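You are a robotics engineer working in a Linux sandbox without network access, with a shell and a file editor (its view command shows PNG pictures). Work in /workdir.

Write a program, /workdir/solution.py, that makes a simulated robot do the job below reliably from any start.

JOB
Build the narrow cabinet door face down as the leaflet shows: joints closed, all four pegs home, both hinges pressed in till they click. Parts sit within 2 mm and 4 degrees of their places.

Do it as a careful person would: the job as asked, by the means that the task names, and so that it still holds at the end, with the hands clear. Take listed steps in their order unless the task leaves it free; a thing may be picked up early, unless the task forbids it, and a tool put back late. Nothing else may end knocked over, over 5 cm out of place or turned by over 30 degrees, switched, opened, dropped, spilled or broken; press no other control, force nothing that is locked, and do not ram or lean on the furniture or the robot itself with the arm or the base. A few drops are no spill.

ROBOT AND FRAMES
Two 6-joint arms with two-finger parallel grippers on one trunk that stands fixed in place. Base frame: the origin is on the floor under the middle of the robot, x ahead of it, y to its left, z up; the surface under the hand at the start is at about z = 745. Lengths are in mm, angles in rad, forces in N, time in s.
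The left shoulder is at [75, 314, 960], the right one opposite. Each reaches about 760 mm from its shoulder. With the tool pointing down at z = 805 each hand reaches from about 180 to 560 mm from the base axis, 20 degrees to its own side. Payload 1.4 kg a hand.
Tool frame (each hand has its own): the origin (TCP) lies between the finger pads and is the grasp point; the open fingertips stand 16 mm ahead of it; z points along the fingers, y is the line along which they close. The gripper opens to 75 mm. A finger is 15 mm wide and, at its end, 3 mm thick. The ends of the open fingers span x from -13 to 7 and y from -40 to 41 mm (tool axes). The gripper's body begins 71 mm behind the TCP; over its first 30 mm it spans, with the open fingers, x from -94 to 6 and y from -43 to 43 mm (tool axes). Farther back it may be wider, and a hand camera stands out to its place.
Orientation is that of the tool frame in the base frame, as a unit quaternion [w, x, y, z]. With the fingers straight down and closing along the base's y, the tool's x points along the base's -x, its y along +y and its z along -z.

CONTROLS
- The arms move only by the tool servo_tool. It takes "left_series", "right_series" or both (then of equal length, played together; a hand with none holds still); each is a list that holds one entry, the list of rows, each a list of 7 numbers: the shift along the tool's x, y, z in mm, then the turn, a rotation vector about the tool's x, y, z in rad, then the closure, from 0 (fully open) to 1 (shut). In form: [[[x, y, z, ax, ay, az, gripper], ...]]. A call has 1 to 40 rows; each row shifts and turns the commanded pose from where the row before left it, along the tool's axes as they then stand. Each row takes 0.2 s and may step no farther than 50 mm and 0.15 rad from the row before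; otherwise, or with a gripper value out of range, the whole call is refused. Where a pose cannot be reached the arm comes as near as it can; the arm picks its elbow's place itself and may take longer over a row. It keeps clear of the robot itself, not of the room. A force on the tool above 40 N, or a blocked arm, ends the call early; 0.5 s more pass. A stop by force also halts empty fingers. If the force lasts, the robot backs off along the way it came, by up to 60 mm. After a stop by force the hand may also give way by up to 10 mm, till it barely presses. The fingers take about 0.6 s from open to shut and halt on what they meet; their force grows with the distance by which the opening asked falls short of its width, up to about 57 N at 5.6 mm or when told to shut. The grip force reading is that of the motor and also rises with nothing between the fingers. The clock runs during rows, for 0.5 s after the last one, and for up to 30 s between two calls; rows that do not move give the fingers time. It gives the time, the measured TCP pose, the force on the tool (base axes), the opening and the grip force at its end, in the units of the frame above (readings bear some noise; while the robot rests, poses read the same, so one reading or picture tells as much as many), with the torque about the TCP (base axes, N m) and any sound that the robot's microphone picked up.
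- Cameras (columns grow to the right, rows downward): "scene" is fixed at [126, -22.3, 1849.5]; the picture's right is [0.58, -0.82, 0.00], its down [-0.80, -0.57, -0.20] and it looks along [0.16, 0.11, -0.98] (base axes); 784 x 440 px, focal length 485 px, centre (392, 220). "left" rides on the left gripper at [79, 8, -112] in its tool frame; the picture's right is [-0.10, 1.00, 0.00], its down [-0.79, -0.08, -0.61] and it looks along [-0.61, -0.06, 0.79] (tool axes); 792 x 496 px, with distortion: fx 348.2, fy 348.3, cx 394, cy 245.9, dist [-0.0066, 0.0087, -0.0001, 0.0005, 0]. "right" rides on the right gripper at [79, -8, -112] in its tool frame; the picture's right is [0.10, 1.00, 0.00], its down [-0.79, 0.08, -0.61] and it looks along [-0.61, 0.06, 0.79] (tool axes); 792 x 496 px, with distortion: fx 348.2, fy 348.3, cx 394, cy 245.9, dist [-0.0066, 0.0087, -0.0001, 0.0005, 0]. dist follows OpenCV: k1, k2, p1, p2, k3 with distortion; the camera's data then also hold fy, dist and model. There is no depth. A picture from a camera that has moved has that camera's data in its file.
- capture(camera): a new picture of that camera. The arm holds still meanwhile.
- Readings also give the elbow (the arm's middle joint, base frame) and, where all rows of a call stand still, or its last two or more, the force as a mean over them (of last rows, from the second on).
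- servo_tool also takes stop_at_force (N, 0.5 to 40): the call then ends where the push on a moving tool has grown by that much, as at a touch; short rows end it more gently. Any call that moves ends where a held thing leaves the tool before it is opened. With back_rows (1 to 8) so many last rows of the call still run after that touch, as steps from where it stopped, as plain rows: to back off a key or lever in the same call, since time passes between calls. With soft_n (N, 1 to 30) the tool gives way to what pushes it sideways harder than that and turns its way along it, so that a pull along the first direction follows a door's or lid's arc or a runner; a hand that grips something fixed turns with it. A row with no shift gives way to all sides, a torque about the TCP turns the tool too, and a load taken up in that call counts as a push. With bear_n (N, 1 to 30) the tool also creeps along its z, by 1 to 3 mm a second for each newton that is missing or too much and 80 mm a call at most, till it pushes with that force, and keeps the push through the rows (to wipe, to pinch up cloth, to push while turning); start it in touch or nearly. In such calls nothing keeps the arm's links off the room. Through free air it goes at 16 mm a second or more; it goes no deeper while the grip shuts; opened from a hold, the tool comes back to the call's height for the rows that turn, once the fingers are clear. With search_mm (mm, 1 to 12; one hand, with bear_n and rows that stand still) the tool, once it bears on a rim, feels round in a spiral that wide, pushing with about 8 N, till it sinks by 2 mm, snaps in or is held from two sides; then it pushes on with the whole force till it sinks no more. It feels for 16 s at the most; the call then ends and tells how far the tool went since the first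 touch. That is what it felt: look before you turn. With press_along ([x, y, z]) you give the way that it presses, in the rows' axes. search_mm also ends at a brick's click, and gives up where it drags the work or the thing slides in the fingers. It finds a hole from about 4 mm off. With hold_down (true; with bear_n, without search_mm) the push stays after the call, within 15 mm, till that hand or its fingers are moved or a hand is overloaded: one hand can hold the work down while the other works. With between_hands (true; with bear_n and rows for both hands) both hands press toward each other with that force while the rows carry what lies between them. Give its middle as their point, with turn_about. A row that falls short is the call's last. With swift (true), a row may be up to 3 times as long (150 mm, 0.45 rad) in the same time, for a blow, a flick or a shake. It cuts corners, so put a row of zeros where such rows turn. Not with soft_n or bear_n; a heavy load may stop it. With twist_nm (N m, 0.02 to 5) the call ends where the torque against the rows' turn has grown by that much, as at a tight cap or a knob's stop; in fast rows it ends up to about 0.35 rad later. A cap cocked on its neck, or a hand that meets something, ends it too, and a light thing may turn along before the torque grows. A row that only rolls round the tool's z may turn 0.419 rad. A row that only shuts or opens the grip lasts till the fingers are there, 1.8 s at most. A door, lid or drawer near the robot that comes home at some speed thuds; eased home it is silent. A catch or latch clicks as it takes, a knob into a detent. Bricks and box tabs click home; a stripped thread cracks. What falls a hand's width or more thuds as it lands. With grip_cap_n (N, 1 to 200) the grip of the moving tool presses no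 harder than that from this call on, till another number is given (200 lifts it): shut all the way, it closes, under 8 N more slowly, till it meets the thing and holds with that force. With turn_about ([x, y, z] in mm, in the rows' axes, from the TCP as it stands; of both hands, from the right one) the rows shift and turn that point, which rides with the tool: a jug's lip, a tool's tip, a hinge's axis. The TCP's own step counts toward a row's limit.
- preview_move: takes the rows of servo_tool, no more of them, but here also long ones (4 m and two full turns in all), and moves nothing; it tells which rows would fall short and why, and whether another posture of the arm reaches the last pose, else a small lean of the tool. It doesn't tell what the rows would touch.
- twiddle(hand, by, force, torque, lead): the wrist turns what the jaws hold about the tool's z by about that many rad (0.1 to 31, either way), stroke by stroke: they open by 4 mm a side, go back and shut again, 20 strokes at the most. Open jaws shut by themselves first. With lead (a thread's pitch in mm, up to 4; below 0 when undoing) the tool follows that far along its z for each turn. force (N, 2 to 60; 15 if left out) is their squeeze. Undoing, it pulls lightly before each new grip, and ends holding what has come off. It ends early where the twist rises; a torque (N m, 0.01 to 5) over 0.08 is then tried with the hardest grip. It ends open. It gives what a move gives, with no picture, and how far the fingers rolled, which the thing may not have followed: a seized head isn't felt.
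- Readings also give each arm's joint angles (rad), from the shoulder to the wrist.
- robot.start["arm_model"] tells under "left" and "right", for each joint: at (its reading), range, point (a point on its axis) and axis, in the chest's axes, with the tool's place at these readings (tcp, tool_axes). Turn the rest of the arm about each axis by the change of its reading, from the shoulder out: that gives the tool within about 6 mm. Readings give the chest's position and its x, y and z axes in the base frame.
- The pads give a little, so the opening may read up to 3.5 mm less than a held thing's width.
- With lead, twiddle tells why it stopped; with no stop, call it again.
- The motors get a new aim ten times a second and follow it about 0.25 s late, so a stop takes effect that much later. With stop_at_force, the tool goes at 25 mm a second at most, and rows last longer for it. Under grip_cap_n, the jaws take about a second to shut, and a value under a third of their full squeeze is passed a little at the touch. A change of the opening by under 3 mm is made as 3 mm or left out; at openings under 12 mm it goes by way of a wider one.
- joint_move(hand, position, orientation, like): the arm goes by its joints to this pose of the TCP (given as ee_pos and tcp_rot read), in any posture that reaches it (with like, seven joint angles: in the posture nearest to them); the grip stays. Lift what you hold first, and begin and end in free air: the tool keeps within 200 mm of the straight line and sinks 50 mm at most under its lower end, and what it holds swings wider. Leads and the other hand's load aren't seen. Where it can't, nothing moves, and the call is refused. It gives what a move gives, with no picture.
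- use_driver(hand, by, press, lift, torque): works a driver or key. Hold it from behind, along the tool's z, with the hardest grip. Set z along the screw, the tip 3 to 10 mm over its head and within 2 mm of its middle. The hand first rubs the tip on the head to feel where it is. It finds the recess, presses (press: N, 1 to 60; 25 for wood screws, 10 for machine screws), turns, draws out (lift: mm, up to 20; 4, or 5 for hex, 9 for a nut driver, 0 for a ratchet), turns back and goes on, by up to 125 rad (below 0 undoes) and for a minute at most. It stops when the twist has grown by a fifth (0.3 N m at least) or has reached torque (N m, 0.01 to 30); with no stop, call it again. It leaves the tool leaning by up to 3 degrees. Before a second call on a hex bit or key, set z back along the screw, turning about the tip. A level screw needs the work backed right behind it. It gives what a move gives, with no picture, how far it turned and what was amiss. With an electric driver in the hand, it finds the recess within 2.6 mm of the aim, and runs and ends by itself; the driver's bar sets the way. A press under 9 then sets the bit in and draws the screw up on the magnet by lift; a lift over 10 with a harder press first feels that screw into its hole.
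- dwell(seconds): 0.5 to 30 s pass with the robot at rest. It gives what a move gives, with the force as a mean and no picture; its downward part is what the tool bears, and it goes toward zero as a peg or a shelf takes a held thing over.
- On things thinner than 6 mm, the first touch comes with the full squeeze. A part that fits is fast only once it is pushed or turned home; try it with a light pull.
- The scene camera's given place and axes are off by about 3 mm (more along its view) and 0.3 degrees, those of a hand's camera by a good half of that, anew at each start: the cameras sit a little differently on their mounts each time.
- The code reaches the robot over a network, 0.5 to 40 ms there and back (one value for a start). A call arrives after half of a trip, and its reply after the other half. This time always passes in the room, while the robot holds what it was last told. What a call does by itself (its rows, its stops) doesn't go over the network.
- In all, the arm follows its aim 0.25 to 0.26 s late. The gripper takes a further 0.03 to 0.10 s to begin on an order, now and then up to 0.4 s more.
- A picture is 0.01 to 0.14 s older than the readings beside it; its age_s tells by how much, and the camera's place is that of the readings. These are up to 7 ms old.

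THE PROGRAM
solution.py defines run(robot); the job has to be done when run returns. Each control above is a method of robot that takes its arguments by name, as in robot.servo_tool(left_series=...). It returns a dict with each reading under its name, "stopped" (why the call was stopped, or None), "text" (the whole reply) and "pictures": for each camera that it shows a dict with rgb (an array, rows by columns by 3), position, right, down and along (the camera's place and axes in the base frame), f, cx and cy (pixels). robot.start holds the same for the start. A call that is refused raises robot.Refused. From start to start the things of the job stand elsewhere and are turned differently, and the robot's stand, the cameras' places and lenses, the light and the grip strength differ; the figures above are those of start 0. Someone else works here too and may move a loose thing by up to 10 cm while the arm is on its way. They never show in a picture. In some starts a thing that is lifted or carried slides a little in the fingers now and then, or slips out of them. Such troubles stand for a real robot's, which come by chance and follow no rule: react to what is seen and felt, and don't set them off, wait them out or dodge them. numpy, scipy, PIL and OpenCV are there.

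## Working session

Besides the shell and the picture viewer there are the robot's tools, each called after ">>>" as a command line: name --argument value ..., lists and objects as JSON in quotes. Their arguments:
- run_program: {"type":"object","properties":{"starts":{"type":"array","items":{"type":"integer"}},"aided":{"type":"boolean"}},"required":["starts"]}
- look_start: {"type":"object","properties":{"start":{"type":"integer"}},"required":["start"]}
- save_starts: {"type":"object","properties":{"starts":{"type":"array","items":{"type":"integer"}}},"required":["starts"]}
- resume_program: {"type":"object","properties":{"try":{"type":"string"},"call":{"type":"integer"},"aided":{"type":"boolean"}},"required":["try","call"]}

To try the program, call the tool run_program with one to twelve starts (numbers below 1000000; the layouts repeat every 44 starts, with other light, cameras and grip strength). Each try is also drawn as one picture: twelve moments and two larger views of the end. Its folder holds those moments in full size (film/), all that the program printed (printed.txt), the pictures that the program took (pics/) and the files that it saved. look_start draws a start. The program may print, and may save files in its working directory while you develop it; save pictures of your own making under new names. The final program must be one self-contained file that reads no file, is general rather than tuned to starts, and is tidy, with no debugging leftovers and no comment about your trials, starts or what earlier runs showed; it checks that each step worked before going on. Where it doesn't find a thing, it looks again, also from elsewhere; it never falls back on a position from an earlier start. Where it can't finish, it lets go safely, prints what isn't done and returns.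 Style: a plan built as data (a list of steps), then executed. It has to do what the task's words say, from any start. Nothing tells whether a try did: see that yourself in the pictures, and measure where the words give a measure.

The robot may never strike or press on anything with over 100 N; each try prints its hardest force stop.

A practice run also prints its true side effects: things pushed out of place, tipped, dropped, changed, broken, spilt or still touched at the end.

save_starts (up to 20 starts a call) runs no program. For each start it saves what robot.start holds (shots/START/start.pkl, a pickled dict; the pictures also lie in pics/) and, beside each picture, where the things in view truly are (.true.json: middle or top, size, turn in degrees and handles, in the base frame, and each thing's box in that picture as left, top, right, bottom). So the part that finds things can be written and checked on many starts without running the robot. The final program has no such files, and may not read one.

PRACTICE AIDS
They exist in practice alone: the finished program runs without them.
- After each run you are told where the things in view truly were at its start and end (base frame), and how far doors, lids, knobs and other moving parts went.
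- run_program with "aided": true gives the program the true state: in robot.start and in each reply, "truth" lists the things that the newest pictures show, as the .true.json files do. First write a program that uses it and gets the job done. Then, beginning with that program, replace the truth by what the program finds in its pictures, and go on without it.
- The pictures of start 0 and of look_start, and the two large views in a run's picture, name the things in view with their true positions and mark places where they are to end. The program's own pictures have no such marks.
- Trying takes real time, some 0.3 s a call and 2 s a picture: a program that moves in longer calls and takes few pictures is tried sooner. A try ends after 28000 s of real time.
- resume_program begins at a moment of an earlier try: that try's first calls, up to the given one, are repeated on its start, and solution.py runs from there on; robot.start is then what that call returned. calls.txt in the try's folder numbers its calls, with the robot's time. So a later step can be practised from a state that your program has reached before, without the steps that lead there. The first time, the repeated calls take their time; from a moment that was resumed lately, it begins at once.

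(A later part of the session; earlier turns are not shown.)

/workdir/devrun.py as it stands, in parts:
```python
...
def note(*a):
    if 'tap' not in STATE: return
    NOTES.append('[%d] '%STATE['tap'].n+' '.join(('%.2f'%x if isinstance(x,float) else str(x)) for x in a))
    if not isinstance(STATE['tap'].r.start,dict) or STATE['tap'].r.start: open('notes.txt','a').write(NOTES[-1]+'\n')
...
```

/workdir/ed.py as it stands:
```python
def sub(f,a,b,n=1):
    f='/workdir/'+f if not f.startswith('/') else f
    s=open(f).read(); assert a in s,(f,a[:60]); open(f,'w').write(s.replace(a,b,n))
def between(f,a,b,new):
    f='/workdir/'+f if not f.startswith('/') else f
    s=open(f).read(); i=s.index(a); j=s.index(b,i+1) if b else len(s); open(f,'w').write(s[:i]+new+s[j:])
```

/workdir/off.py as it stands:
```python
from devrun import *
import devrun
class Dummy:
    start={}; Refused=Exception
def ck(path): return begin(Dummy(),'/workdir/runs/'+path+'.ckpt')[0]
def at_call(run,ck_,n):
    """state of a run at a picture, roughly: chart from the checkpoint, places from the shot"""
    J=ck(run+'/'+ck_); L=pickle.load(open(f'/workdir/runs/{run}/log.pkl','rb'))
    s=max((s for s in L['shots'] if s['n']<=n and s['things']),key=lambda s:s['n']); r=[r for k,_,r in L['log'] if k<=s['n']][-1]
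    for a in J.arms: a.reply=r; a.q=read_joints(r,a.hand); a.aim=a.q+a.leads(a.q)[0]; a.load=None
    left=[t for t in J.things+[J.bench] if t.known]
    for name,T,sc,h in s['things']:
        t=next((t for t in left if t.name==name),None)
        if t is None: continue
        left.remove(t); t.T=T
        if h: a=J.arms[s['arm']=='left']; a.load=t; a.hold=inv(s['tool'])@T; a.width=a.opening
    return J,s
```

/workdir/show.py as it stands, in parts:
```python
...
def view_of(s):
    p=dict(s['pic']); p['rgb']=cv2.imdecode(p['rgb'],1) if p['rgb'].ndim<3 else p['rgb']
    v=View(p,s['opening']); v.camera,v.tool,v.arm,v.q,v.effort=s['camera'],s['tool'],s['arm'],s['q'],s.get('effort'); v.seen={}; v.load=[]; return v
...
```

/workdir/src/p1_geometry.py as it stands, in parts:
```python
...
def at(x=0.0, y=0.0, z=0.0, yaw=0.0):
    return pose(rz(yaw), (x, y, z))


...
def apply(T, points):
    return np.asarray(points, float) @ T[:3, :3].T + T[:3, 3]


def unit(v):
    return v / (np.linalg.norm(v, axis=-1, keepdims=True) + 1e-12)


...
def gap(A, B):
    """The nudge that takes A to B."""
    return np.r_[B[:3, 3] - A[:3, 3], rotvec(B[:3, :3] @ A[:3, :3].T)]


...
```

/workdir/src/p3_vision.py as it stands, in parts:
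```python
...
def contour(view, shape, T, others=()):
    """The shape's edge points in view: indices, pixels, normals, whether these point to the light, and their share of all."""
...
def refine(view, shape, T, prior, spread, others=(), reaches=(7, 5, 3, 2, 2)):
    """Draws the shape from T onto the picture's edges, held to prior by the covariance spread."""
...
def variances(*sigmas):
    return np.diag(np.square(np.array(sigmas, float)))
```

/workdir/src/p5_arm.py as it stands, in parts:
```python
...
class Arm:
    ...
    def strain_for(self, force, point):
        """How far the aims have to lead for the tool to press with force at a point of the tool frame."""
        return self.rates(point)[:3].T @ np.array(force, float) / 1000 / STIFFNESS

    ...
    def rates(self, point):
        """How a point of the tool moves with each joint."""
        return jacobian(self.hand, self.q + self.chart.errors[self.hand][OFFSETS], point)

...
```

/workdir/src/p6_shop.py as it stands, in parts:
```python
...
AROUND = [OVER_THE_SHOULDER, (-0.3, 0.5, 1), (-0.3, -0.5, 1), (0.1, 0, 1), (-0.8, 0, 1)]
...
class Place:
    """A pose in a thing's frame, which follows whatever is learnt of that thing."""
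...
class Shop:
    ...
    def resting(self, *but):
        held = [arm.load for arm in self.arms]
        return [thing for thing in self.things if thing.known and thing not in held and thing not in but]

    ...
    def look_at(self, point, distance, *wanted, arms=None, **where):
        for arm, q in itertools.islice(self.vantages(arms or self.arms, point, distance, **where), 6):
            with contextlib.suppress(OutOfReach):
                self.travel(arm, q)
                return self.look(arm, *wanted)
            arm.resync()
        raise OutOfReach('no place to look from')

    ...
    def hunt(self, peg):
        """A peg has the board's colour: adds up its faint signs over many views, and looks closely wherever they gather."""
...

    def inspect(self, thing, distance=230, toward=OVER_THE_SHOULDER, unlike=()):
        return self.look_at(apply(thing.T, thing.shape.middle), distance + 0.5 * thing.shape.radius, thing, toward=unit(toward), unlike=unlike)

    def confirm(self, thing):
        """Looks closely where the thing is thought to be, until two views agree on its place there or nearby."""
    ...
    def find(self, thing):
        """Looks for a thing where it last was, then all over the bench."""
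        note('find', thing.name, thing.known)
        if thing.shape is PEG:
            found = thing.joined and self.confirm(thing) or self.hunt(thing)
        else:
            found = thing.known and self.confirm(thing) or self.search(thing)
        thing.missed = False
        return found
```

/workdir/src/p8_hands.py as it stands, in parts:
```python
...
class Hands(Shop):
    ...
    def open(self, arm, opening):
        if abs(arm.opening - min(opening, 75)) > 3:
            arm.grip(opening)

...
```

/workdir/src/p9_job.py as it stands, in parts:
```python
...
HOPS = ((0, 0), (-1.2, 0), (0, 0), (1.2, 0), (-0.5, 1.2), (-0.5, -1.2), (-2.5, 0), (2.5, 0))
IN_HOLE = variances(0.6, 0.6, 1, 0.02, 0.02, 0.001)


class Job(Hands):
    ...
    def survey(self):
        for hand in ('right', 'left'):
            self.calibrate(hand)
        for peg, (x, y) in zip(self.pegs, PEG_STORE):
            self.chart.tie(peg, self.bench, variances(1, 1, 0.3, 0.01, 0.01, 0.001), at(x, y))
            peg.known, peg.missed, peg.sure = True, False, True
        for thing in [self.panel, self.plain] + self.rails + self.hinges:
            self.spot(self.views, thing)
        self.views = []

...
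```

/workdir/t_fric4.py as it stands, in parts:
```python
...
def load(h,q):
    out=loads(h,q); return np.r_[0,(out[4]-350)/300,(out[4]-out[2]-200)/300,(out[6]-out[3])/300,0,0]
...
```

```bash
cd /workdir; cat runs/048_start319/notes.txt | cut -c1-200
```

```text
[675] PASSED right hinge
[675] ckpt s10 call 675
[675] STEP panel centred lengthwise 0 3.03
[679] gauge [-44.56  -0.03] [0. 0.] [-1.5  1.5 -2.   2. ] 0.25 [-0.16 -0.34  0.04 -0.    0.    0.  ]
[679] TRUTH boredsti [460, 61, 763] y0 t0; plainsti [360, 61, 763] y180 t0; doorrai [409, -63, 763] y180 t0; doorrai [411, 185, 763] y0 t0; doorpan [410, 59, 760] y-1 t0; walnupeg [373, 185, 775] y60 
[679] push right 70 [ 0.57  0.   -0.82] [-14.89   0.    20.8 ]
[686] SETBACK operands could not be broadcast together with shapes (6,3) (6,)  CRASH Traceback (most recent call last):
  File "/workdir/src/p9_job.py", line 465, in attempt
    action(*args)
    ~~~~~~^^^^^^^
  File "/workdir/src/p9_job.py", line 491, in advance
    step.do(self, *step.args)
    ~~~~~~~^^^^^^^^^^^^^^^^^^
  File "/workdir/src/p9_job.py", line 454, in centre_panel
    went = self.push(Place(self.bored, offset), height, abs(shift) + lost[way], 8, finely=True)
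  File "/workdir/src/p8_hands.py", line 394, in push
    arm.inch(goal, way, FINGERTIP, most)
    ~~~~~~~~^^^^^^^^^^^^^^^^^^^^^^^^^^^^
  File "/workdir/src/p5_arm.py", line 193, in inch
    force, give = np.zeros(3), self.rates(point)[:3] @ self.strain_for(np.eye(3), point)
                                                       ~~~~~~~~~~~~~~~^^^^^^^^^^^^^^^^^^
  File "/workdir/src/p5_arm.py", line 130, in strain_for
    return self.rates(point)[:3].T @ np.array(force, float) / 1000 / STIFFNESS
           ~~~~~~~~~~~~~~~~~~~~~~~~~~~~~~~~~~~~~~~~~~~~~~~~~~~~~~~~^~~~~~~~~~~
ValueError: operands could not be broadcast together with shapes (6,3) (6,) 

[688] STEP panel centred lengthwise 1 3.03
[692] gauge [-44.61   0.05] [-0.05  0.08] [-1.45  1.5  -2.    1.92] 0.27 [-0.51 -0.49  0.04 -0.    0.    0.  ]
[692] TRUTH boredsti [460, 61, 763] y0 t0; plainsti [360, 62, 763] y180 t0; doorrai [409, -63, 763] y179 t0; doorrai [411, 185, 763] y-1 t0; doorpan [410, 59, 760] y-1 t0; walnupeg [373, 186, 775] y60
[692] push left 70 [ 0.57  0.   -0.82] [-14.89   0.    20.8 ]
[697] SETBACK operands could not be broadcast together with shapes (6,3) (6,)  CRASH Traceback (most recent call last):
  File "/workdir/src/p9_job.py", line 465, in attempt
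    action(*args)
    ~~~~~~^^^^^^^
  File "/workdir/src/p9_job.py", line 491, in advance
    step.do(self, *step.args)
    ~~~~~~~^^^^^^^^^^^^^^^^^^
  File "/workdir/src/p9_job.py", line 454, in centre_panel
    went = self.push(Place(self.bored, offset), height, abs(shift) + lost[way], 8, finely=True)
  File "/workdir/src/p8_hands.py", line 394, in push
    arm.inch(goal, way, FINGERTIP, most)
    ~~~~~~~~^^^^^^^^^^^^^^^^^^^^^^^^^^^^
  File "/workdir/src/p5_arm.py", line 193, in inch
    force, give = np.zeros(3), self.rates(point)[:3] @ self.strain_for(np.eye(3), point)
                                                       ~~~~~~~~~~~~~~~^^^^^^^^^^^^^^^^^^
  File "/workdir/src/p5_arm.py", line 130, in strain_for
    return self.rates(point)[:3].T @ np.array(force, float) / 1000 / STIFFNESS
           ~~~~~~~~~~~~~~~~~~~~~~~~~~~~~~~~~~~~~~~~~~~~~~~~~~~~~~~~^~~~~~~~~~~
ValueError: operands could not be broadcast together with shapes (6,3) (6,) 

[699] STEP panel centred lengthwise 2 3.03
[701] gauge [-44.75  -0.72] [-0.14 -0.77] [-1.32  1.5  -1.23  2.  ] 0.32 [-0.53 -0.28  0.05 -0.    0.    0.  ]
[701] TRUTH boredsti [460, 60, 763] y0 t0; plainsti [360, 61, 763] y179 t0; doorrai [409, -63, 763] y180 t0; doorrai [411, 185, 763] y0 t0; doorpan [410, 59, 760] y-1 t0; walnupeg [373, 184, 775] y60 
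[701] push right 70 [ 0.57  0.   -0.82] [-14.89   0.    20.8 ]
[707] SETBACK operands could not be broadcast together with shapes (6,3) (6,)  CRASH Traceback (most recent call last):
  File "/workdir/src/p9_job.py", line 465, in attempt
    action(*args)
    ~~~~~~^^^^^^^
  File "/workdir/src/p9_job.py", line 491, in advance
    step.do(self, *step.args)
    ~~~~~~~^^^^^^^^^^^^^^^^^^
  File "/workdir/src/p9_job.py", line 454, in centre_panel
    went = self.push(Place(self.bored, offset), height, abs(shift) + lost[way], 8, finely=True)
  File "/workdir/src/p8_hands.py", line 394, in push
    arm.inch(goal, way, FINGERTIP, most)
    ~~~~~~~~^^^^^^^^^^^^^^^^^^^^^^^^^^^^
  File "/workdir/src/p5_arm.py", line 193, in inch
    force, give = np.zeros(3), self.rates(point)[:3] @ self.strain_for(np.eye(3), point)
                                                       ~~~~~~~~~~~~~~~^^^^^^^^^^^^^^^^^^
  File "/workdir/src/p5_arm.py", line 130, in strain_for
    return self.rates(point)[:3].T @ np.array(force, float) / 1000 / STIFFNESS
           ~~~~~~~~~~~~~~~~~~~~~~~~~~~~~~~~~~~~~~~~~~~~~~~~~~~~~~~~^~~~~~~~~~~
ValueError: operands could not be broadcast together with shapes (6,3) (6,) 

[709] STEP panel centred lengthwise 3 3.03
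[713] gauge [-44.61  -0.38] [0.14 0.34] [-1.46  1.36 -1.57  1.66] 0.21 [-0.57 -0.38  0.05 -0.    0.    0.  ]
[713] TRUTH boredsti [460, 60, 763] y-1 t0; plainsti [360, 62, 763] y180 t0; doorrai [409, -63, 763] y179 t0; doorrai [411, 185, 763] y-1 t0; doorpan [410, 59, 760] y-1 t0; walnupeg [373, 186, 775] y6
[713] push right 70 [ 0.57  0.   -0.82] [-14.89   0.    20.8 ]
[720] SETBACK operands could not be broadcast together with shapes (6,3) (6,)  CRASH Traceback (most recent call last):
  File "/workdir/src/p9_job.py", line 465, in attempt
    action(*args)
    ~~~~~~^^^^^^^
  File "/workdir/src/p9_job.py", line 491, in advance
    step.do(self, *step.args)
    ~~~~~~~^^^^^^^^^^^^^^^^^^
  File "/workdir/src/p9_job.py", line 454, in centre_panel
    went = self.push(Place(self.bored, offset), height, abs(shift) + lost[way], 8, finely=True)
  File "/workdir/src/p8_hands.py", line 394, in push
    arm.inch(goal, way, FINGERTIP, most)
    ~~~~~~~~^^^^^^^^^^^^^^^^^^^^^^^^^^^^
  File "/workdir/src/p5_arm.py", line 193, in inch
    force, give = np.zeros(3), self.rates(point)[:3] @ self.strain_for(np.eye(3), point)
                                                       ~~~~~~~~~~~~~~~^^^^^^^^^^^^^^^^^^
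  File "/workdir/src/p5_arm.py", line 130, in strain_for
    return self.rates(point)[:3].T @ np.array(force, float) / 1000 / STIFFNESS
           ~~~~~~~~~~~~~~~~~~~~~~~~~~~~~~~~~~~~~~~~~~~~~~~~~~~~~~~~^~~~~~~~~~~
ValueError: operands could not be broadcast together with shapes (6,3) (6,) 

[722] STEP panel centred lengthwise 4 2.51
[726] gauge [-44.93  -0.06] [-0.33  0.32] [-1.13  1.5  -1.89  1.33] 0.13 [-0.85  0.58  0.06 -0.    0.    0.  ]
[726] TRUTH boredsti [460, 61, 763] y-1 t0; plainsti [360, 62, 763] y180 t0; doorrai [409, -63, 763] y179 t0; doorrai [411, 185, 763] y-1 t0; doorpan [410, 59, 760] y-1 t0; walnupeg [373, 186, 775] y6
[726] push right 70 [ 0.57  0.   -0.82] [-14.89   0.    20.8 ]
[732] SETBACK operands could not be broadcast together with shapes (6,3) (6,)  CRASH Traceback (most recent call last):
  File "/workdir/src/p9_job.py", line 465, in attempt
    action(*args)
    ~~~~~~^^^^^^^
  File "/workdir/src/p9_job.py", line 491, in advance
    step.do(self, *step.args)
    ~~~~~~~^^^^^^^^^^^^^^^^^^
  File "/workdir/src/p9_job.py", line 454, in centre_panel
    went = self.push(Place(self.bored, offset), height, abs(shift) + lost[way], 8, finely=True)
  File "/workdir/src/p8_hands.py", line 394, in push
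    arm.inch(goal, way, FINGERTIP, most)
    ~~~~~~~~^^^^^^^^^^^^^^^^^^^^^^^^^^^^
  File "/workdir/src/p5_arm.py", line 193, in inch
    force, give = np.zeros(3), self.rates(point)[:3] @ self.strain_for(np.eye(3), point)
                                                       ~~~~~~~~~~~~~~~^^^^^^^^^^^^^^^^^^
  File "/workdir/src/p5_arm.py", line 130, in strain_for
    return self.rates(point)[:3].T @ np.array(force, float) / 1000 / STIFFNESS
           ~~~~~~~~~~~~~~~~~~~~~~~~~~~~~~~~~~~~~~~~~~~~~~~~~~~~~~~~^~~~~~~~~~~
ValueError: operands could not be broadcast together with shapes (6,3) (6,) 

[734] STEP panel centred lengthwise 5 2.87
[738] gauge [-44.52  -0.04] [0.41 0.02] [-1.5   1.09 -1.91  1.32] 0.24 [-0.91  1.02  0.07 -0.    0.    0.  ]
[738] TRUTH boredsti [460, 61, 763] y0 t0; plainsti [360, 62, 763] y180 t0; doorrai [409, -63, 763] y179 t0; doorrai [411, 185, 763] y-1 t0; doorpan [410, 59, 760] y-1 t0; walnupeg [373, 186, 775] y60
[738] push right 70 [ 0.57  0.   -0.82] [-14.89   0.    20.8 ]
[744] SETBACK operands could not be broadcast together with shapes (6,3) (6,)  CRASH Traceback (most recent call last):
  File "/workdir/src/p9_job.py", line 465, in attempt
    action(*args)
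    ~~~~~~^^^^^^^
  File "/workdir/src/p9_job.py", line 491, in advance
    step.do(self, *step.args)
    ~~~~~~~^^^^^^^^^^^^^^^^^^
  File "/workdir/src/p9_job.py", line 454, in centre_panel
    went = self.push(Place(self.bored, offset), height, abs(shift) + lost[way], 8, finely=True)
  File "/workdir/src/p8_hands.py", line 394, in push
    arm.inch(goal, way, FINGERTIP, most)
    ~~~~~~~~^^^^^^^^^^^^^^^^^^^^^^^^^^^^
  File "/workdir/src/p5_arm.py", line 193, in inch
    force, give = np.zeros(3), self.rates(point)[:3] @ self.strain_for(np.eye(3), point)
                                                       ~~~~~~~~~~~~~~~^^^^^^^^^^^^^^^^^^
  File "/workdir/src/p5_arm.py", line 130, in strain_for
    return self.rates(point)[:3].T @ np.array(force, float) / 1000 / STIFFNESS
           ~~~~~~~~~~~~~~~~~~~~~~~~~~~~~~~~~~~~~~~~~~~~~~~~~~~~~~~~^~~~~~~~~~~
ValueError: operands could not be broadcast together with shapes (6,3) (6,) 

[746] STEP panel centred lengthwise 6 2.89
[750] gauge [-44.43   0.18] [0.09 0.22] [-1.5  1.  -2.   1.1] 0.30 [-0.56  0.85  0.08 -0.    0.    0.  ]
[750] TRUTH boredsti [460, 61, 763] y0 t0; plainsti [360, 62, 763] y180 t0; doorrai [409, -63, 763] y179 t0; doorrai [411, 185, 763] y-1 t0; doorpan [410, 59, 760] y-1 t0; walnupeg [373, 186, 775] y60
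[750] push left 70 [ 0.57  0.   -0.82] [-14.89   0.    20.8 ]
[755] SETBACK operands could not be broadcast together with shapes (6,3) (6,)  CRASH Traceback (most recent call last):
  File "/workdir/src/p9_job.py", line 465, in attempt
    action(*args)
    ~~~~~~^^^^^^^
  File "/workdir/src/p9_job.py", line 491, in advance
    step.do(self, *step.args)
    ~~~~~~~^^^^^^^^^^^^^^^^^^
  File "/workdir/src/p9_job.py", line 454, in centre_panel
    went = self.push(Place(self.bored, offset), height, abs(shift) + lost[way], 8, finely=True)
  File "/workdir/src/p8_hands.py", line 394, in push
    arm.inch(goal, way, FINGERTIP, most)
    ~~~~~~~~^^^^^^^^^^^^^^^^^^^^^^^^^^^^
  File "/workdir/src/p5_arm.py", line 193, in inch
    force, give = np.zeros(3), self.rates(point)[:3] @ self.strain_for(np.eye(3), point)
                                                       ~~~~~~~~~~~~~~~^^^^^^^^^^^^^^^^^^
  File "/workdir/src/p5_arm.py", line 130, in strain_for
    return self.rates(point)[:3].T @ np.array(force, float) / 1000 / STIFFNESS
           ~~~~~~~~~~~~~~~~~~~~~~~~~~~~~~~~~~~~~~~~~~~~~~~~~~~~~~~~^~~~~~~~~~~
ValueError: operands could not be broadcast together with shapes (6,3) (6,) 

[757] STEP panel centred lengthwise 7 3.03
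[759] gauge [-44.6   -0.18] [-0.17 -0.36] [-1.33  1.16 -1.64  1.46] 0.25 [-0.63  0.75  0.09 -0.    0.    0.  ]
[759] TRUTH boredsti [460, 61, 763] y0 t0; plainsti [360, 61, 763] y179 t0; doorrai [409, -63, 763] y179 t0; doorrai [411, 185, 763] y-1 t0; doorpan [410, 59, 760] y-1 t0; walnupeg [373, 185, 775] y60
[759] push right 70 [ 0.57  0.   -0.82] [-14.89   0.    20.8 ]
[767] SETBACK operands could not be broadcast together with shapes (6,3) (6,)  CRASH Traceback (most recent call last):
  File "/workdir/src/p9_job.py", line 465, in attempt
    action(*args)
    ~~~~~~^^^^^^^
  File "/workdir/src/p9_job.py", line 491, in advance
    step.do(self, *step.args)
    ~~~~~~~^^^^^^^^^^^^^^^^^^
  File "/workdir/src/p9_job.py", line 454, in centre_panel
    went = self.push(Place(self.bored, offset), height, abs(shift) + lost[way], 8, finely=True)
  File "/workdir/src/p8_hands.py", line 394, in push
    arm.inch(goal, way, FINGERTIP, most)
    ~~~~~~~~^^^^^^^^^^^^^^^^^^^^^^^^^^^^
  File "/workdir/src/p5_arm.py", line 193, in inch
    force, give = np.zeros(3), self.rates(point)[:3] @ self.strain_for(np.eye(3), point)
                                                       ~~~~~~~~~~~~~~~^^^^^^^^^^^^^^^^^^
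  File "/workdir/src/p5_arm.py", line 130, in strain_for
    return self.rates(point)[:3].T @ np.array(force, float) / 1000 / STIFFNESS
           ~~~~~~~~~~~~~~~~~~~~~~~~~~~~~~~~~~~~~~~~~~~~~~~~~~~~~~~~^~~~~~~~~~~
ValueError: operands could not be broadcast together with shapes (6,3) (6,) 

[769] STEP panel centred lengthwise 8 2.48
[773] gauge [-44.51   0.03] [0.09 0.21] [-1.42  1.07 -1.85  1.24] 0.25 [-1.02  0.36  0.09 -0.    0.    0.  ]
[773] TRUTH boredsti [460, 61, 763] y0 t0; plainsti [360, 62, 763] y180 t0; doorrai [409, -63, 763] y179 t0; doorrai [411, 185, 763] y-1 t0; doorpan [410, 59, 760] y-1 t0; walnupeg [373, 186, 775] y60
[773] push left 70 [ 0.57  0.   -0.82] [-14.89   0.    20.8 ]
[778] SETBACK operands could not be broadcast together with shapes (6,3) (6,)  CRASH Traceback (most recent call last):
  File "/workdir/src/p9_job.py", line 465, in attempt
    action(*args)
    ~~~~~~^^^^^^^
  File "/workdir/src/p9_job.py", line 491, in advance
    step.do(self, *step.args)
    ~~~~~~~^^^^^^^^^^^^^^^^^^
  File "/workdir/src/p9_job.py", line 454, in centre_panel
    went = self.push(Place(self.bored, offset), height, abs(shift) + lost[way], 8, finely=True)
  File "/workdir/src/p8_hands.py", line 394, in push
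    arm.inch(goal, way, FINGERTIP, most)
    ~~~~~~~~^^^^^^^^^^^^^^^^^^^^^^^^^^^^
  File "/workdir/src/p5_arm.py", line 193, in inch
    force, give = np.zeros(3), self.rates(point)[:3] @ self.strain_for(np.eye(3), point)
                                                       ~~~~~~~~~~~~~~~^^^^^^^^^^^^^^^^^^
  File "/workdir/src/p5_arm.py", line 130, in strain_for
    return self.rates(point)[:3].T @ np.array(force, float) / 1000 / STIFFNESS
           ~~~~~~~~~~~~~~~~~~~~~~~~~~~~~~~~~~~~~~~~~~~~~~~~~~~~~~~~^~~~~~~~~~~
ValueError: operands could not be broadcast together with shapes (6,3) (6,) 

[780] STEP panel centred lengthwise 9 2.81
[782] gauge [-44.69  -0.22] [-0.18 -0.25] [-1.24  1.26 -1.6   1.49] 0.28 [-0.92  0.54  0.1  -0.    0.   -0.  ]
[782] TRUTH boredsti [460, 61, 763] y0 t0; plainsti [360, 61, 763] y179 t0; doorrai [409, -63, 763] y179 t0; doorrai [411, 185, 763] y-1 t0; doorpan [410, 59, 760] y-1 t0; walnupeg [373, 185, 775] y60
[782] push right 70 [ 0.57  0.   -0.82] [-14.89   0.    20.8 ]
[789] SETBACK operands could not be broadcast together with shapes (6,3) (6,)  CRASH Traceback (most recent call last):
  File "/workdir/src/p9_job.py", line 465, in attempt
    action(*args)
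    ~~~~~~^^^^^^^
  File "/workdir/src/p9_job.py", line 491, in advance
    step.do(self, *step.args)
    ~~~~~~~^^^^^^^^^^^^^^^^^^
  File "/workdir/src/p9_job.py", line 454, in centre_panel
    went = self.push(Place(self.bored, offset), height, abs(shift) + lost[way], 8, finely=True)
  File "/workdir/src/p8_hands.py", line 394, in push
    arm.inch(goal, way, FINGERTIP, most)
    ~~~~~~~~^^^^^^^^^^^^^^^^^^^^^^^^^^^^
  File "/workdir/src/p5_arm.py", line 193, in inch
    force, give = np.zeros(3), self.rates(point)[:3] @ self.strain_for(np.eye(3), point)
                                                       ~~~~~~~~~~~~~~~^^^^^^^^^^^^^^^^^^
  File "/workdir/src/p5_arm.py", line 130, in strain_for
    return self.rates(point)[:3].T @ np.array(force, float) / 1000 / STIFFNESS
           ~~~~~~~~~~~~~~~~~~~~~~~~~~~~~~~~~~~~~~~~~~~~~~~~~~~~~~~~^~~~~~~~~~~
ValueError: operands could not be broadcast together with shapes (6,3) (6,) 

[791] STEP panel centred lengthwise 10 2.43
[795] gauge [-44.61  -0.08] [0.09 0.14] [-1.33  1.17 -1.75  1.35] 0.26 [-0.88  0.37  0.1  -0.    0.   -0.  ]
[795] TRUTH boredsti [460, 61, 763] y0 t0; plainsti [360, 62, 763] y180 t0; doorrai [409, -63, 763] y179 t0; doorrai [411, 185, 763] y-1 t0; doorpan [410, 59, 760] y-1 t0; walnupeg [373, 186, 775] y60
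[795] push right 70 [ 0.57  0.   -0.82] [-14.89   0.    20.8 ]
[802] SETBACK operands could not be broadcast together with shapes (6,3) (6,)  CRASH Traceback (most recent call last):
  File "/workdir/src/p9_job.py", line 465, in attempt
    action(*args)
    ~~~~~~^^^^^^^
  File "/workdir/src/p9_job.py", line 491, in advance
    step.do(self, *step.args)
    ~~~~~~~^^^^^^^^^^^^^^^^^^
  File "/workdir/src/p9_job.py", line 454, in centre_panel
    went = self.push(Place(self.bored, offset), height, abs(shift) + lost[way], 8, finely=True)
  File "/workdir/src/p8_hands.py", line 394, in push
    arm.inch(goal, way, FINGERTIP, most)
    ~~~~~~~~^^^^^^^^^^^^^^^^^^^^^^^^^^^^
  File "/workdir/src/p5_arm.py", line 193, in inch
    force, give = np.zeros(3), self.rates(point)[:3] @ self.strain_for(np.eye(3), point)
                                                       ~~~~~~~~~~~~~~~^^^^^^^^^^^^^^^^^^
  File "/workdir/src/p5_arm.py", line 130, in strain_for
    return self.rates(point)[:3].T @ np.array(force, float) / 1000 / STIFFNESS
           ~~~~~~~~~~~~~~~~~~~~~~~~~~~~~~~~~~~~~~~~~~~~~~~~~~~~~~~~^~~~~~~~~~~
ValueError: operands could not be broadcast together with shapes (6,3) (6,) 

[804] STEP panel centred lengthwise 11 2.65
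[808] gauge [-44.59   0.07] [0.02 0.14] [-1.34  1.15 -1.89  1.21] 0.21 [-0.96  0.85  0.11 -0.    0.    0.  ]
[808] TRUTH boredsti [460, 61, 763] y-1 t0; plainsti [360, 62, 763] y180 t0; doorrai [409, -63, 763] y179 t0; doorrai [411, 185, 763] y-1 t0; doorpan [410, 59, 760] y-1 t0; walnupeg [373, 186, 775] y6
[808] push left 70 [ 0.57  0.   -0.82] [-14.89   0.    20.8 ]
[813] SETBACK operands could not be broadcast together with shapes (6,3) (6,)  CRASH Traceback (most recent call last):
  File "/workdir/src/p9_job.py", line 465, in attempt
    action(*args)
    ~~~~~~^^^^^^^
  File "/workdir/src/p9_job.py", line 491, in advance
    step.do(self, *step.args)
    ~~~~~~~^^^^^^^^^^^^^^^^^^
  File "/workdir/src/p9_job.py", line 454, in centre_panel
    went = self.push(Place(self.bored, offset), height, abs(shift) + lost[way], 8, finely=True)
  File "/workdir/src/p8_hands.py", line 394, in push
    arm.inch(goal, way, FINGERTIP, most)
    ~~~~~~~~^^^^^^^^^^^^^^^^^^^^^^^^^^^^
  File "/workdir/src/p5_arm.py", line 193, in inch
    force, give = np.zeros(3), self.rates(point)[:3] @ self.strain_for(np.eye(3), point)
                                                       ~~~~~~~~~~~~~~~^^^^^^^^^^^^^^^^^^
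  File "/workdir/src/p5_arm.py", line 130, in strain_for
    return self.rates(point)[:3].T @ np.array(force, float) / 1000 / STIFFNESS
           ~~~~~~~~~~~~~~~~~~~~~~~~~~~~~~~~~~~~~~~~~~~~~~~~~~~~~~~~^~~~~~~~~~~
ValueError: operands could not be broadcast together with shapes (6,3) (6,) 

[817] END ['panel centred lengthwise', 'panel centred crosswise'] time 1426.00 cpu 8.25
```

```bash
cd /workdir && python3 - <<'EOF'
from ed import sub,between
sub('src/p5_arm.py','force, give = np.zeros(3), self.rates(point)[:3] @ self.strain_for(np.eye(3), point)','force, give = np.zeros(3), np.array([self.rates(point)[:3] @ self.strain_for(axis, point) for axis in np.eye(3)])')
EOF
cat show.py | head -30; cat > t_store.py <<'EOF'
from off import *
import show,sys
res={True:[],False:[]}
for run in sys.argv[1:]:
    L=pickle.load(open(f'runs/{run}/log.pkl','rb')); J=ck(run+'/s4'); n=0
    for s in L['shots']:
        if not s['things'] or not s['truth'] or any(h for *_,h in s['things']): continue
        B=[(T,sc) for name,T,sc,h in s['things'] if name=='bench']
        board=[t for t in s['truth'] if 'board' in t['name']]
        if not B or not B[0][1] or not board: continue
        v=None
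        for x,y in PEG_STORE:
            T=B[0][0]@at(x,y); d=np.linalg.norm(T[:3,3]-s['camera'][:3,3])
            if not 150<d<300: continue
            v=v or show.view_of(s)
            screens=[(B[0][0],FITTINGS.solids)]
            if contour(v,PEG,T,screens)[4]<0.5: continue
            near=[t for t in s['truth'] if 'peg' in t['name'] and np.linalg.norm(np.array(t['centre'])[:2]-T[:2,3])<22]
            if any(t['tilt']>15 or t['centre'][2]>774 for t in near): continue
            f=refine(v,PEG,T,T,IN_HOLE,screens,(3,2))
            res[bool(near)].append((f.score,f.merit,run,s['n'],x,y))
for k,r in res.items():
    a=np.array([x[:2] for x in r]); print(k,len(a),np.percentile(a,[0,5,25,50,75,95,99,100],axis=0).T)
print(sorted(res[False])[-6:]); print(sorted(res[True])[:6])
EOF
time python3 t_store.py 045_start319 045_start320 045_start312 045_start323 045_start316 045_start314
```

```text
"""show.py run n1 n2 ... [-s scale] [-c cols] [-k crop] [-p plain]: overlays of logged views"""
import sys,pickle,argparse
sys.path.insert(0,'/workdir/src')
from p9_job import *
from dev import draw,mont
SH={'bored stile':BORED_STILE,'plain stile':PLAIN_STILE,'panel':PANEL,'rail':RAIL,'hinge':HINGE,'peg':PEG,'bench':BENCH}
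def shots(run): return pickle.load(open(f'/workdir/runs/{run}/log.pkl','rb'))['shots']
def view_of(s):
    p=dict(s['pic']); p['rgb']=cv2.imdecode(p['rgb'],1) if p['rgb'].ndim<3 else p['rgb']
    v=View(p,s['opening']); v.camera,v.tool,v.arm,v.q,v.effort=s['camera'],s['tool'],s['arm'],s['q'],s.get('effort'); v.seen={}; v.load=[]; return v
if __name__=='__main__':
    a=argparse.ArgumentParser();a.add_argument('run');a.add_argument('n',nargs='*',type=int);a.add_argument('-c',type=int,default=2);a.add_argument('-s',type=float,default=1);a.add_argument('-k');a.add_argument('-p',action='store_true');a.add_argument('-l',nargs=2,type=int)
    a=a.parse_args(); S=shots(a.run)
    if not a.n:
        for s in S:
            if not a.l or a.l[0]<=s['n']<=a.l[1]: print(s['n'],s['arm'][0],' '.join('%s%s:%s'%('*'*h,n[:3],'%.2f'%sc if sc else '-') for n,T,sc,h in s['things'] if sc or h))
    else:
        ims=[]
        for n in a.n:
            s=min(S,key=lambda s:abs(s['n']-n)); v=view_of(s)
            im=draw(v,[] if a.p else [(SH[nm],T,(255,200,0) if h else (0,255,0) if sc else (0,0,255)) for nm,T,sc,h in s['things'] if nm!='bench' or sc],a.s,[int(x) for x in a.k.split(',')] if a.k else None)
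            cv2.putText(im,str(s['n']),(3,16),0,0.6,(0,255,255),2); ims.append(im)
        mont(ims,'/workdir/v/a.png',min(a.c,len(ims)))
True 251 [[0.15 0.61 0.82 0.89 0.93 0.97 0.98 0.99]
 [0.26 0.57 0.8  0.89 0.93 0.98 0.99 0.99]]
False 701 [[0.01 0.07 0.13 0.19 0.24 0.32 0.46 0.74]
 [0.02 0.04 0.08 0.12 0.19 0.35 0.43 0.61]]
[(np.float64(0.5747410560451008), np.float64(0.29940401551028817), '045_start312', 453, -50, 280), (np.float64(0.5840398552015789), np.float64(0.2961698113099584), '045_start314', 727, -50, 235), (np.float64(0.6146342568501797), np.float64(0.5088163911829972), '045_start312', 693, 0, 235), (np.float64(0.6685299872918141), np.float64(0.3546706888974879), '045_start314', 759, -50, 235), (np.float64(0.6986448216422994), np.float64(0.3856602946028357), '045_start312', 693, 0, 280), (np.float64(0.7427364376367229), np.float64(0.39706476502328025), '045_start312', 487, -50, 280)]
[(np.float64(0.14690840946303377), np.float64(0.2581622829524815), '045_start323', 360, 0, 235), (np.float64(0.1590699069506056), np.float64(0.2679610897785377), '045_start320', 511, 0, 235), (np.float64(0.18521024347927437), np.float64(0.36495835385421693), '045_start320', 511, 0, 280), (np.float64(0.37566048915707206), np.float64(0.4775845367539321), '045_start316', 376, 0, 235), (np.float64(0.3967330514593568), np.float64(0.49264119915625926), '045_start316', 376, -50, 235), (np.float64(0.44386718487219956), np.float64(0.5206171430013207), '045_start319', 337, 0, 280)]
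real	0m14.124s
user	0m13.242s
sys	0m0.787s
```

```bash
cd /workdir && python3 - <<'EOF'
from ed import sub,between
sub('src/p9_job.py','IN_HOLE = variances(0.6, 0.6, 1, 0.02, 0.02, 0.001)\n','')
sub('src/p6_shop.py','CREEP = ','IN_HOLE = variances(0.6, 0.6, 1, 0.02, 0.02, 0.001)\nSTORED = variances(1, 1, 0.3, 0.01, 0.01, 0.001)\nCREEP = ')
sub('src/p9_job.py','self.chart.tie(peg, self.bench, variances(1, 1, 0.3, 0.01, 0.01, 0.001), at(x, y))','self.chart.tie(peg, self.bench, STORED, at(x, y))')
sub('src/p6_shop.py','''    def inspect(self, thing''','''    def in_store(self, peg):
        """Whether a peg that was lost over the store stands in one of its holes."""
        def near(thing, hole, reach):
            return np.linalg.norm(gap(thing.T, hole.T)[:2]) < reach

        holes = [Place(self.bench, at(x, y)) for x, y in PEG_STORE]
        holes = [hole for hole in holes if near(peg, hole, 40) and not any(near(other, hole, 10) for other in self.resting(peg))]
        peg.known = False
        for toward, hole in itertools.product(AROUND[:3], holes):
            view = self.look_at(apply(hole.T, PEG.middle), 210, toward=unit(np.array(toward)))
            fit = refine(view, PEG, hole.T, hole.T, IN_HOLE, self.screens(view, peg), (3, 2))
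            note('in store', hole.offset[:2, 3], fit.merit, fit.shown)
            if fit.merit > 0.72 and fit.shown > 0.4:
                self.chart.tie(peg, self.bench, STORED, hole.offset)
                peg.known, peg.joined, peg.tumbled = True, False, False
                return True
        return False

    def inspect(self, thing''')
sub('src/p6_shop.py','found = thing.joined and self.confirm(thing) or self.hunt(thing)','found = thing.joined and self.confirm(thing) or self.in_store(thing) or self.hunt(thing)')
EOF
grep -n "def gap" -A4 src/p1_geometry.py; grep -n "joined = " src/p6_shop.py src/p8_hands.py
```

```text
88:def gap(A, B):
89-    """The nudge that takes A to B."""
90-    return np.r_[B[:3, 3] - A[:3, 3], rotvec(B[:3, :3] @ A[:3, :3].T)]
91-
92-
src/p6_shop.py:35:        self.place, self.seat, self.known, self.missed, self.joined = np.eye(4), None, False, True, False
src/p6_shop.py:475:        thing.known = thing.joined = False
```

>>> resume_program --try "045_start319" --call 675 --aided true

```text
start 319: the program ran to its end; ended at 1323 s after 165 calls; force stops 0; side effects: none; picture: runs/049_start319/film.png
truly, at the start (base frame, mm): bored stile middle [455.0, 61.0, 763.0], turned -91.0 degrees; plain stile middle [354.0, 427.0, 763.0], turned -1.0 degrees; door rail middle [234.0, -155.0, 763.0], turned -51.0 degrees; door rail middle [254.0, -25.0, 763.0], turned -89.0 degrees; raised door panel middle [407.0, -224.0, 760.0], turned -91.0 degrees; walnut peg middle [408.0, 341.0, 772.0], turned -91.0 degrees; walnut peg middle [408.0, 296.0, 772.0], turned -91.0 degrees; walnut peg middle [458.0, 341.0, 772.0], turned -91.0 degrees; walnut peg middle [458.0, 296.0, 772.0], turned -91.0 degrees; press-in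 hinge middle [253.0, 345.0, 766.0], turned -40.0 degrees; press-in hinge middle [342.0, 338.0, 766.0], turned -164.0 degrees; door layout board middle [443.0, 61.0, 756.0], turned -91.0 degrees; cabinet door leaflet middle [606.0, 59.0, 887.0], turned -91.0 degrees
truly, at the end (base frame, mm): bored stile middle [457.0, 61.0, 763.0], turned -90.0 degrees; plain stile middle [357.0, 61.0, 763.0], turned 90.0 degrees; door rail middle [406.0, -63.0, 763.0], turned 90.0 degrees; door rail middle [408.0, 185.0, 763.0], turned -90.0 degrees; raised door panel middle [408.0, 61.0, 760.0], turned -90.0 degrees; walnut peg middle [370.0, 185.0, 775.0], turned -34.0 degrees; walnut peg middle [446.0, 185.0, 775.0], turned -79.0 degrees; walnut peg middle [368.0, -63.0, 775.0], turned -169.0 degrees; walnut peg middle [444.0, -63.0, 775.0], turned -79.0 degrees; press-in hinge middle [460.0, -1.0, 798.0], turned -91.0 degrees; press-in hinge middle [460.0, 123.0, 798.0], turned -91.0 degrees; folded orange t-shirt middle [354.0, -531.0, 774.0], turned -89.0 degrees; folded orange t-shirt middle [363.0, -528.0, 754.0], turned -91.0 degrees; door layout board middle [443.0, 61.0, 756.0], turned -91.0 degrees
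```

```bash
cd /workdir; grep '^\[' runs/049_start319/notes.txt | cut -c1-170 | head -90
```

```text
[675] PASSED right hinge
[675] ckpt s10 call 675
[675] STEP panel centred lengthwise 0 3.03
[679] gauge [-44.49  -0.05] [0. 0.] [-1.5  1.5 -2.   2. ] 0.28 [-0.17 -0.34  0.04 -0.    0.    0.  ]
[679] TRUTH boredsti [460, 61, 763] y0 t0; plainsti [360, 61, 763] y180 t0; doorrai [409, -63, 763] y180 t0; doorrai [411, 185, 763] y0 t0; doorpan [410, 59, 760] y-1 t0;
[679] push right 70 [ 0.57  0.   -0.82] [-14.89   0.    20.8 ]
[688] inch 4.75 [0. 0. 0.] [-1.4  4.8  2.4 10.9 -4.7  6.9] [ 1.29  1.58 -0.62]
[689] inch 3.88 [-0.28  0.42  0.89] [-2.5  3.9  1.8 14.1 -1.7  8.6] [ 1.51  2.54 -0.24]
[690] inch 4.20 [-0.6   0.76  1.69] [-2.4  4.3  2.  15.3 -4.4 13.7] [0.83 2.3  0.02]
[691] inch 3.53 [-0.93  1.14  2.52] [-2.4  3.6  1.3 15.4 -5.5 18.6] [ 0.2   2.58 -0.09]
[692] inch 2.38 [-1.19  1.5   3.12] [-2.6  2.4  0.8 13.8 -4.1 16.3] [0.41 2.9  0.04]
[693] inch 2.21 [-1.45  1.73  3.58] [-2.5  2.3  0.9 14.6 -3.7 15.5] [0.21 2.61 0.16]
[694] inch 1.97 [-1.7   1.93  4.06] [-2.1  2.   0.8 12.7 -5.6 15. ] [ 0.97  3.12 -0.03]
[695] inch 1.25 [-1.92  2.1   4.48] [-1.7  1.3  0.5  8.3 -7.4 13.8] [ 0.38  2.74 -0.04]
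[696] inch -0.03 [-2.08  2.2   4.79] [-1.  -0.   0.5  6.8 -8.  10.3] [ 0.41  2.58 -0.05]
[696] pushed -0.03 [-1.   -0.01  0.47  6.82 -7.98 10.32]
[702] gauge [-44.45   4.34] [0.04 4.39] [-1.5   1.46 -2.   -2.  ] -0.02 [-0.52 -0.39  0.04 -0.    0.    0.  ]
[702] TRUTH boredsti [460, 65, 763] y-1 t0; plainsti [359, 67, 763] y179 t0; doorrai [408, -58, 763] y179 t0; doorrai [412, 190, 763] y-1 t0; doorpan [411, 64, 760] y-1 t
[702] slid 1 4.80 4.83 {1: np.float64(0.44199271922746863), -1: 0.0}
[702] push left 70 [ 0.57  0.   -0.82] [-14.89   0.    20.8 ]
[707] inch 1.28 [0. 0. 0.] [-0.2 -1.3  0.5  0.7  3.3 -2.5] [-0.4  -1.29 -0.8 ]
[708] inch 1.41 [-0.04 -0.18  0.15] [ 0.3 -1.4  1.2  0.1  0.1 -4.3] [-0.36 -1.48 -0.34]
[709] inch 1.54 [-0.1  -0.32  0.5 ] [ 0.9 -1.6  1.3 -0.6 -2.1 -4.4] [ 0.35 -1.4  -0.43]
[710] inch 1.68 [-0.12 -0.5   0.84] [ 0.9 -1.7  1.3 -1.1 -2.2 -4.5] [ 0.38 -1.92 -0.37]
[711] inch 1.43 [-0.14 -0.69  1.2 ] [ 0.9 -1.5  1.4  0.5 -2.4 -6.3] [-0.17 -2.11 -0.17]
[712] inch 1.55 [-0.17 -0.83  1.59] [ 1.1 -1.6  1.5 -0.1 -4.3 -9.1] [-0.33 -2.21 -0.1 ]
[713] inch 1.69 [-0.19 -0.99  1.99] [ 1.1 -1.7  1.6 -0.7 -4.4 -9.2] [ 0.2  -2.41 -0.35]
[714] inch 1.85 [-0.22 -1.17  2.41] [ 1.5 -1.9  1.6 -1.4 -5.4 -7.5] [ 0.42 -2.17 -0.3 ]
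[715] inch 2.00 [-0.22 -1.38  2.83] [ 1.2 -2.   1.5 -2.1 -5.7 -9.4] [ 0.71 -2.37 -0.39]
[716] inch 1.77 [-0.24 -1.62  3.22] [ 0.7 -1.8  1.4 -0.4 -3.7 -9.5] [ 0.12 -2.4  -0.19]
[717] inch 0.55 [-0.28 -1.82  3.62] [ 1.4 -0.6  1.5  2.2 -4.9 -7.3] [-0.07 -3.02  0.06]
[718] inch -0.16 [-0.28 -1.89  4.  ] [ 1.5  0.1  1.2  6.3 -6.5 -9.1] [-0.43 -2.83 -0.  ]
[718] pushed -0.16 [ 1.55  0.11  1.23  6.3  -6.5  -9.06]
[722] gauge [-44.94   2.06] [-0.49 -2.28] [-1.01  1.5   0.28  0.28] 0.08 [-0.9  -0.19  0.05 -0.    0.    0.  ]
[722] TRUTH boredsti [460, 63, 763] y-1 t0; plainsti [359, 64, 763] y179 t0; doorrai [408, -60, 763] y179 t0; doorrai [412, 188, 763] y0 t0; doorpan [411, 64, 760] y-1 t0
[722] slid 1 -2.00 2.16 {1: np.float64(0.44199271922746863), -1: np.float64(-0.12271216331417101)}
[722] PASSED panel centred lengthwise
[722] ckpt s11 call 722
[722] STEP panel centred crosswise 0 2.27
[724] gauge [-44.39   1.99] [ 0.55 -0.07] [-1.5   0.95  0.35  0.35] 0.09 [-0.96 -0.19  0.05 -0.    0.    0.  ]
[724] TRUTH boredsti [460, 63, 763] y-1 t0; plainsti [359, 64, 763] y179 t0; doorrai [408, -60, 763] y179 t0; doorrai [412, 188, 763] y0 t0; doorpan [411, 64, 760] y-1 t0
[724] push left 0 [ 0.  0. -1.] [-7.   0.  20.9]
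[731] inch 4.88 [0. 0. 0.] [-4.9 -1.2 -1.1 -0.8  7.  -9. ] [-2.41  1.14  0.34]
[732] inch 4.82 [-0.51 -0.13 -0.25] [-4.9 -1.5 -1.  -0.6  8.5 -9.2] [-3.2   1.09  0.9 ]
[733] inch 4.51 [-1.02 -0.28 -0.49] [-4.5 -1.5 -0.9  0.4  7.1 -9.4] [-2.69  0.59 -0.08]
[734] inch 3.28 [-1.5  -0.43 -0.71] [-3.3 -1.4 -1.  -1.6  5.3 -9.6] [-3.09 -0.    0.05]
[735] inch 3.24 [-1.85 -0.57 -0.95] [-3.3 -1.6 -1.  -0.2  8.5 -9.8] [-2.93 -0.05  0.28]
[736] inch 2.81 [-2.21 -0.73 -1.19] [-2.8 -1.1 -1.4  0.1 10.  -7.7] [-3.68 -0.05 -0.48]
[737] inch 2.95 [-2.5  -0.85 -1.49] [ -3.   -0.9  -1.4  -0.1  10.4 -12.2] [-3.79  0.02  0.11]
[738] inch 2.83 [-2.81 -0.96 -1.8 ] [ -2.8  -0.7  -1.4  -0.3  10.8 -11.2] [-4.3  -0.16 -0.69]
[739] inch 2.64 [-3.1  -1.04 -2.11] [ -2.7  -0.9  -1.2  -1.1  10.4 -11.3] [-4.82  0.19 -1.56]
[740] inch 0.28 [-3.38 -1.15 -2.39] [-0.2  1.5 -1.2 -2.  10.  -2.9] [-3.95 -0.49 -0.57]
[740] pushed 0.28 [-0.24  1.49 -1.23 -1.97  9.95 -2.92]
[744] gauge [-46.72   2.29] [-2.33  0.3 ] [0.83 1.5  0.05 0.05] -0.14 [-1.01 -0.23  0.04 -0.    0.   -0.  ]
[744] TRUTH boredsti [458, 62, 763] y-1 t0; plainsti [356, 61, 763] y179 t0; doorrai [406, -62, 763] y181 t0; doorrai [409, 186, 763] y1 t0; doorpan [410, 63, 760] y-1 t0
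[744] slid 0 -3.50 5.22 {1: 0.0, -1: np.float64(2.890353452310303)}
[744] push left 0 [ 0.  0. -1.] [-7.   0.  20.9]
[749] inch 2.63 [0. 0. 0.] [-2.6 -0.2 -2.5  2.6  7.6 -5.5] [-2.39  1.46  0.3 ]
[750] inch 2.43 [-0.26 -0.07 -0.52] [-2.4 -0.4 -2.3  2.   7.1 -5.6] [-1.71  0.66  0.65]
[751] inch 2.40 [-0.5  -0.17 -1.01] [-2.4 -1.1 -1.7  0.8 10.  -5.7] [-3.    1.3  -0.28]
[752] inch 2.26 [-0.75 -0.3  -1.4 ] [-2.3 -0.8 -1.8  0.6 10.4 -4.7] [-2.17  0.65  0.17]
[753] inch 2.16 [-0.99 -0.41 -1.78] [-2.2 -0.5 -1.9  2.3  9.5 -4.9] [-2.37  0.43 -0.2 ]
[754] inch 2.49 [-1.21 -0.49 -2.17] [-2.5 -0.8 -1.8  0.3 11.1 -6.1] [-2.34 -0.04 -0.37]
[755] inch 2.40 [-1.46 -0.61 -2.58] [-2.4 -0.6 -1.9  2.1 10.2 -6.2] [-2.68  0.03 -0.71]
[756] inch 2.21 [-1.71 -0.7  -2.99] [-2.2 -0.2 -1.9  0.  11.9 -4. ] [-2.7  -0.3  -1.09]
[757] inch 1.94 [-1.93 -0.76 -3.39] [-1.9 -0.  -2.2  1.9 10.9 -4.1] [-3.59 -0.11 -1.87]
[758] inch 2.25 [-2.11 -0.82 -3.84] [-2.3 -0.4 -2.2 -0.1 12.5 -4.2] [-3.7   0.26 -1.4 ]
[759] inch 1.24 [-2.34 -0.9  -4.3 ] [-1.3 -1.1 -1.9 -2.5  9.2 -4.4] [-3.18 -0.57 -2.01]
[760] inch 1.81 [-2.47 -1.05 -4.73] [-1.8 -0.9 -1.9 -1.4 11.3 -4.5] [-3.42 -0.55 -1.84]
[761] inch 1.76 [-2.66 -1.17 -5.14] [-1.8 -1.1 -1.4 -1.5 11.8 -4.6] [-3.74 -0.38 -2.81]
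[762] inch 2.09 [-2.85 -1.29 -5.46] [-2.1 -1.  -1.4 -1.1 13.  -4.7] [-4.72 -0.22 -3.54]
[763] inch 1.24 [-3.08 -1.41 -5.77] [-1.2 -0.2 -1.5 -1.9 12.4 -1.7] [-4.38 -0.48 -4.1 ]
[764] inch 1.30 [-3.2  -1.46 -6.08] [-1.3 -0.2 -1.5 -2.  12.6 -1.8] [-3.91 -0.99 -3.43]
[765] inch 1.92 [-3.33 -1.51 -6.39] [-1.9  0.1 -2.3 -0.3 15.4 -1.8] [-4.71 -1.01 -4.59]
[766] inch 1.45 [-3.51 -1.56 -6.85] [-1.5 -0.3 -1.6 -2.  13.1 -1.9] [-4.24 -0.76 -4.37]
[767] inch 1.52 [-3.65 -1.62 -7.18] [-1.5 -0.3 -1.6 -2.1 13.3 -2. ] [-4.28 -1.2  -4.02]
[767] pushed 1.52 [-1.53 -0.3  -1.58 -2.06 13.26 -1.97]
[771] gauge [-46.55   2.02] [ 0.16 -0.27] [0.67 1.34 0.32 0.32] -0.12 [-1.32 -2.31  0.03 -0.    0.    0.  ]
[771] TRUTH boredsti [458, 62, 763] y-1 t0; plainsti [356, 61, 763] y179 t0; doorrai [406, -62, 763] y181 t0; doorrai [409, 186, 763] y1 t0; doorpan [410, 63, 760] y-1 t0
[771] slid 0 -1.17 2.54 {1: 0.0, -1: np.float64(2.704487961442007)}
[771] push left 0 [ 0.  0. -1.] [-7.   0.  20.9]
[775] inch 3.20 [0. 0. 0.] [-3.3 -2.9  0.3 -5.8  6.5 -9.7] [-2.78  1.1   0.62]
[776] inch 2.85 [-0.38 -0.23  0.  ] [-2.9 -2.3 -0.2 -5.8  7.9 -7.6] [-3.3   0.51  0.44]
[777] inch 2.54 [-0.7  -0.43 -0.1 ] [-2.6 -2.7 -0.2 -6.1  8.5 -7.8] [-2.17  0.13  1.25]
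[778] inch 2.43 [-1.01 -0.67 -0.2 ] [-2.5 -2.5 -0.2 -6.6  9.  -7.9] [-2.6  -0.11  1.46]
[779] inch 2.57 [-1.29 -0.88 -0.29] [-2.6 -2.6 -0.2 -7.1  9.5 -8.1] [-3.14  0.28  1.11]
[780] inch 2.08 [-1.6  -1.1  -0.39] [-2.2 -3.2  0.2 -8.6  8.2 -8.3] [-3.46 -0.75  1.3 ]
[781] inch 2.00 [-1.86 -1.36 -0.42] [-2.1 -3.   0.2 -7.2  7.4 -8.5] [-3.59 -0.39  0.97]
[782] inch 2.95 [-2.12 -1.61 -0.45] [-3.  -2.6  0.2 -5.2 11.6 -8.6] [-4.26 -0.02  0.45]
[783] inch 2.11 [-2.46 -1.82 -0.48] [-2.2 -2.3  0.1 -6.9 10.3 -6.6] [-3.04 -0.78  0.9 ]
```

```bash
cd /workdir; grep '^\[' runs/049_start319/notes.txt | grep -v -e '\] inch' | cut -c1-170 | tail -n +30
```

```text
[771] slid 0 -1.17 2.54 {1: 0.0, -1: np.float64(2.704487961442007)}
[771] push left 0 [ 0.  0. -1.] [-7.   0.  20.9]
[788] pushed 0.05 [-0.07 -0.64 -0.38 -9.1   9.49 -6.55]
[792] gauge [-48.69   0.41] [-2.14 -1.6 ] [1.5  1.5  1.93 1.93] 0.39 [-1.56 -2.63  0.03 -0.    0.    0.  ]
[792] TRUTH boredsti [456, 61, 763] y0 t0; plainsti [354, 59, 763] y180 t0; doorrai [405, -64, 763] y182 t0; doorrai [406, 184, 763] y2 t0; doorpan [408, 61, 760] y0 t0; 
[792] slid 0 -1.33 3.99 {1: 0.0, -1: np.float64(1.8485974156539857)}
[792] push left 70 [ 0.26  0.   -0.97] [-15.33   0.    20.8 ]
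[808] pushed 0.21 [  0.19  -0.86  -0.04 -11.58  -3.98   4.5 ]
[812] gauge [-48.25   0.36] [ 0.44 -0.06] [1.06 1.06 1.98 1.98] 0.35 [-1.72 -3.03  0.03 -0.    0.    0.  ]
[812] TRUTH boredsti [457, 61, 763] y0 t0; plainsti [357, 61, 763] y180 t0; doorrai [406, -63, 763] y180 t0; doorrai [408, 185, 763] y0 t0; doorpan [408, 61, 760] y0 t0; 
[812] slid 0 1.50 1.29 {1: np.float64(0.8472710426574681), -1: np.float64(1.8485974156539857)}
[812] push left 70 [ 0.26  0.   -0.97] [-15.33   0.    20.8 ]
[834] pushed 0.28 [  0.26  -1.01  -0.41   0.68 -10.39   0.56]
[838] gauge [-47.77   0.58] [0.48 0.22] [0.58 0.58 1.76 1.76] 0.41 [-0.49 -1.96  0.03 -0.    0.   -0.  ]
[838] TRUTH boredsti [457, 61, 763] y0 t0; plainsti [357, 61, 763] y180 t0; doorrai [406, -63, 763] y180 t0; doorrai [408, 185, 763] y0 t0; doorpan [408, 61, 760] y0 t0; 
[838] slid 0 1.06 1.63 {1: np.float64(1.1439661663921952), -1: np.float64(1.8485974156539857)}
[838] PASSED panel centred crosswise
[838] ckpt s12 call 838
[840] END [] time 1323.40 cpu 5.74
```

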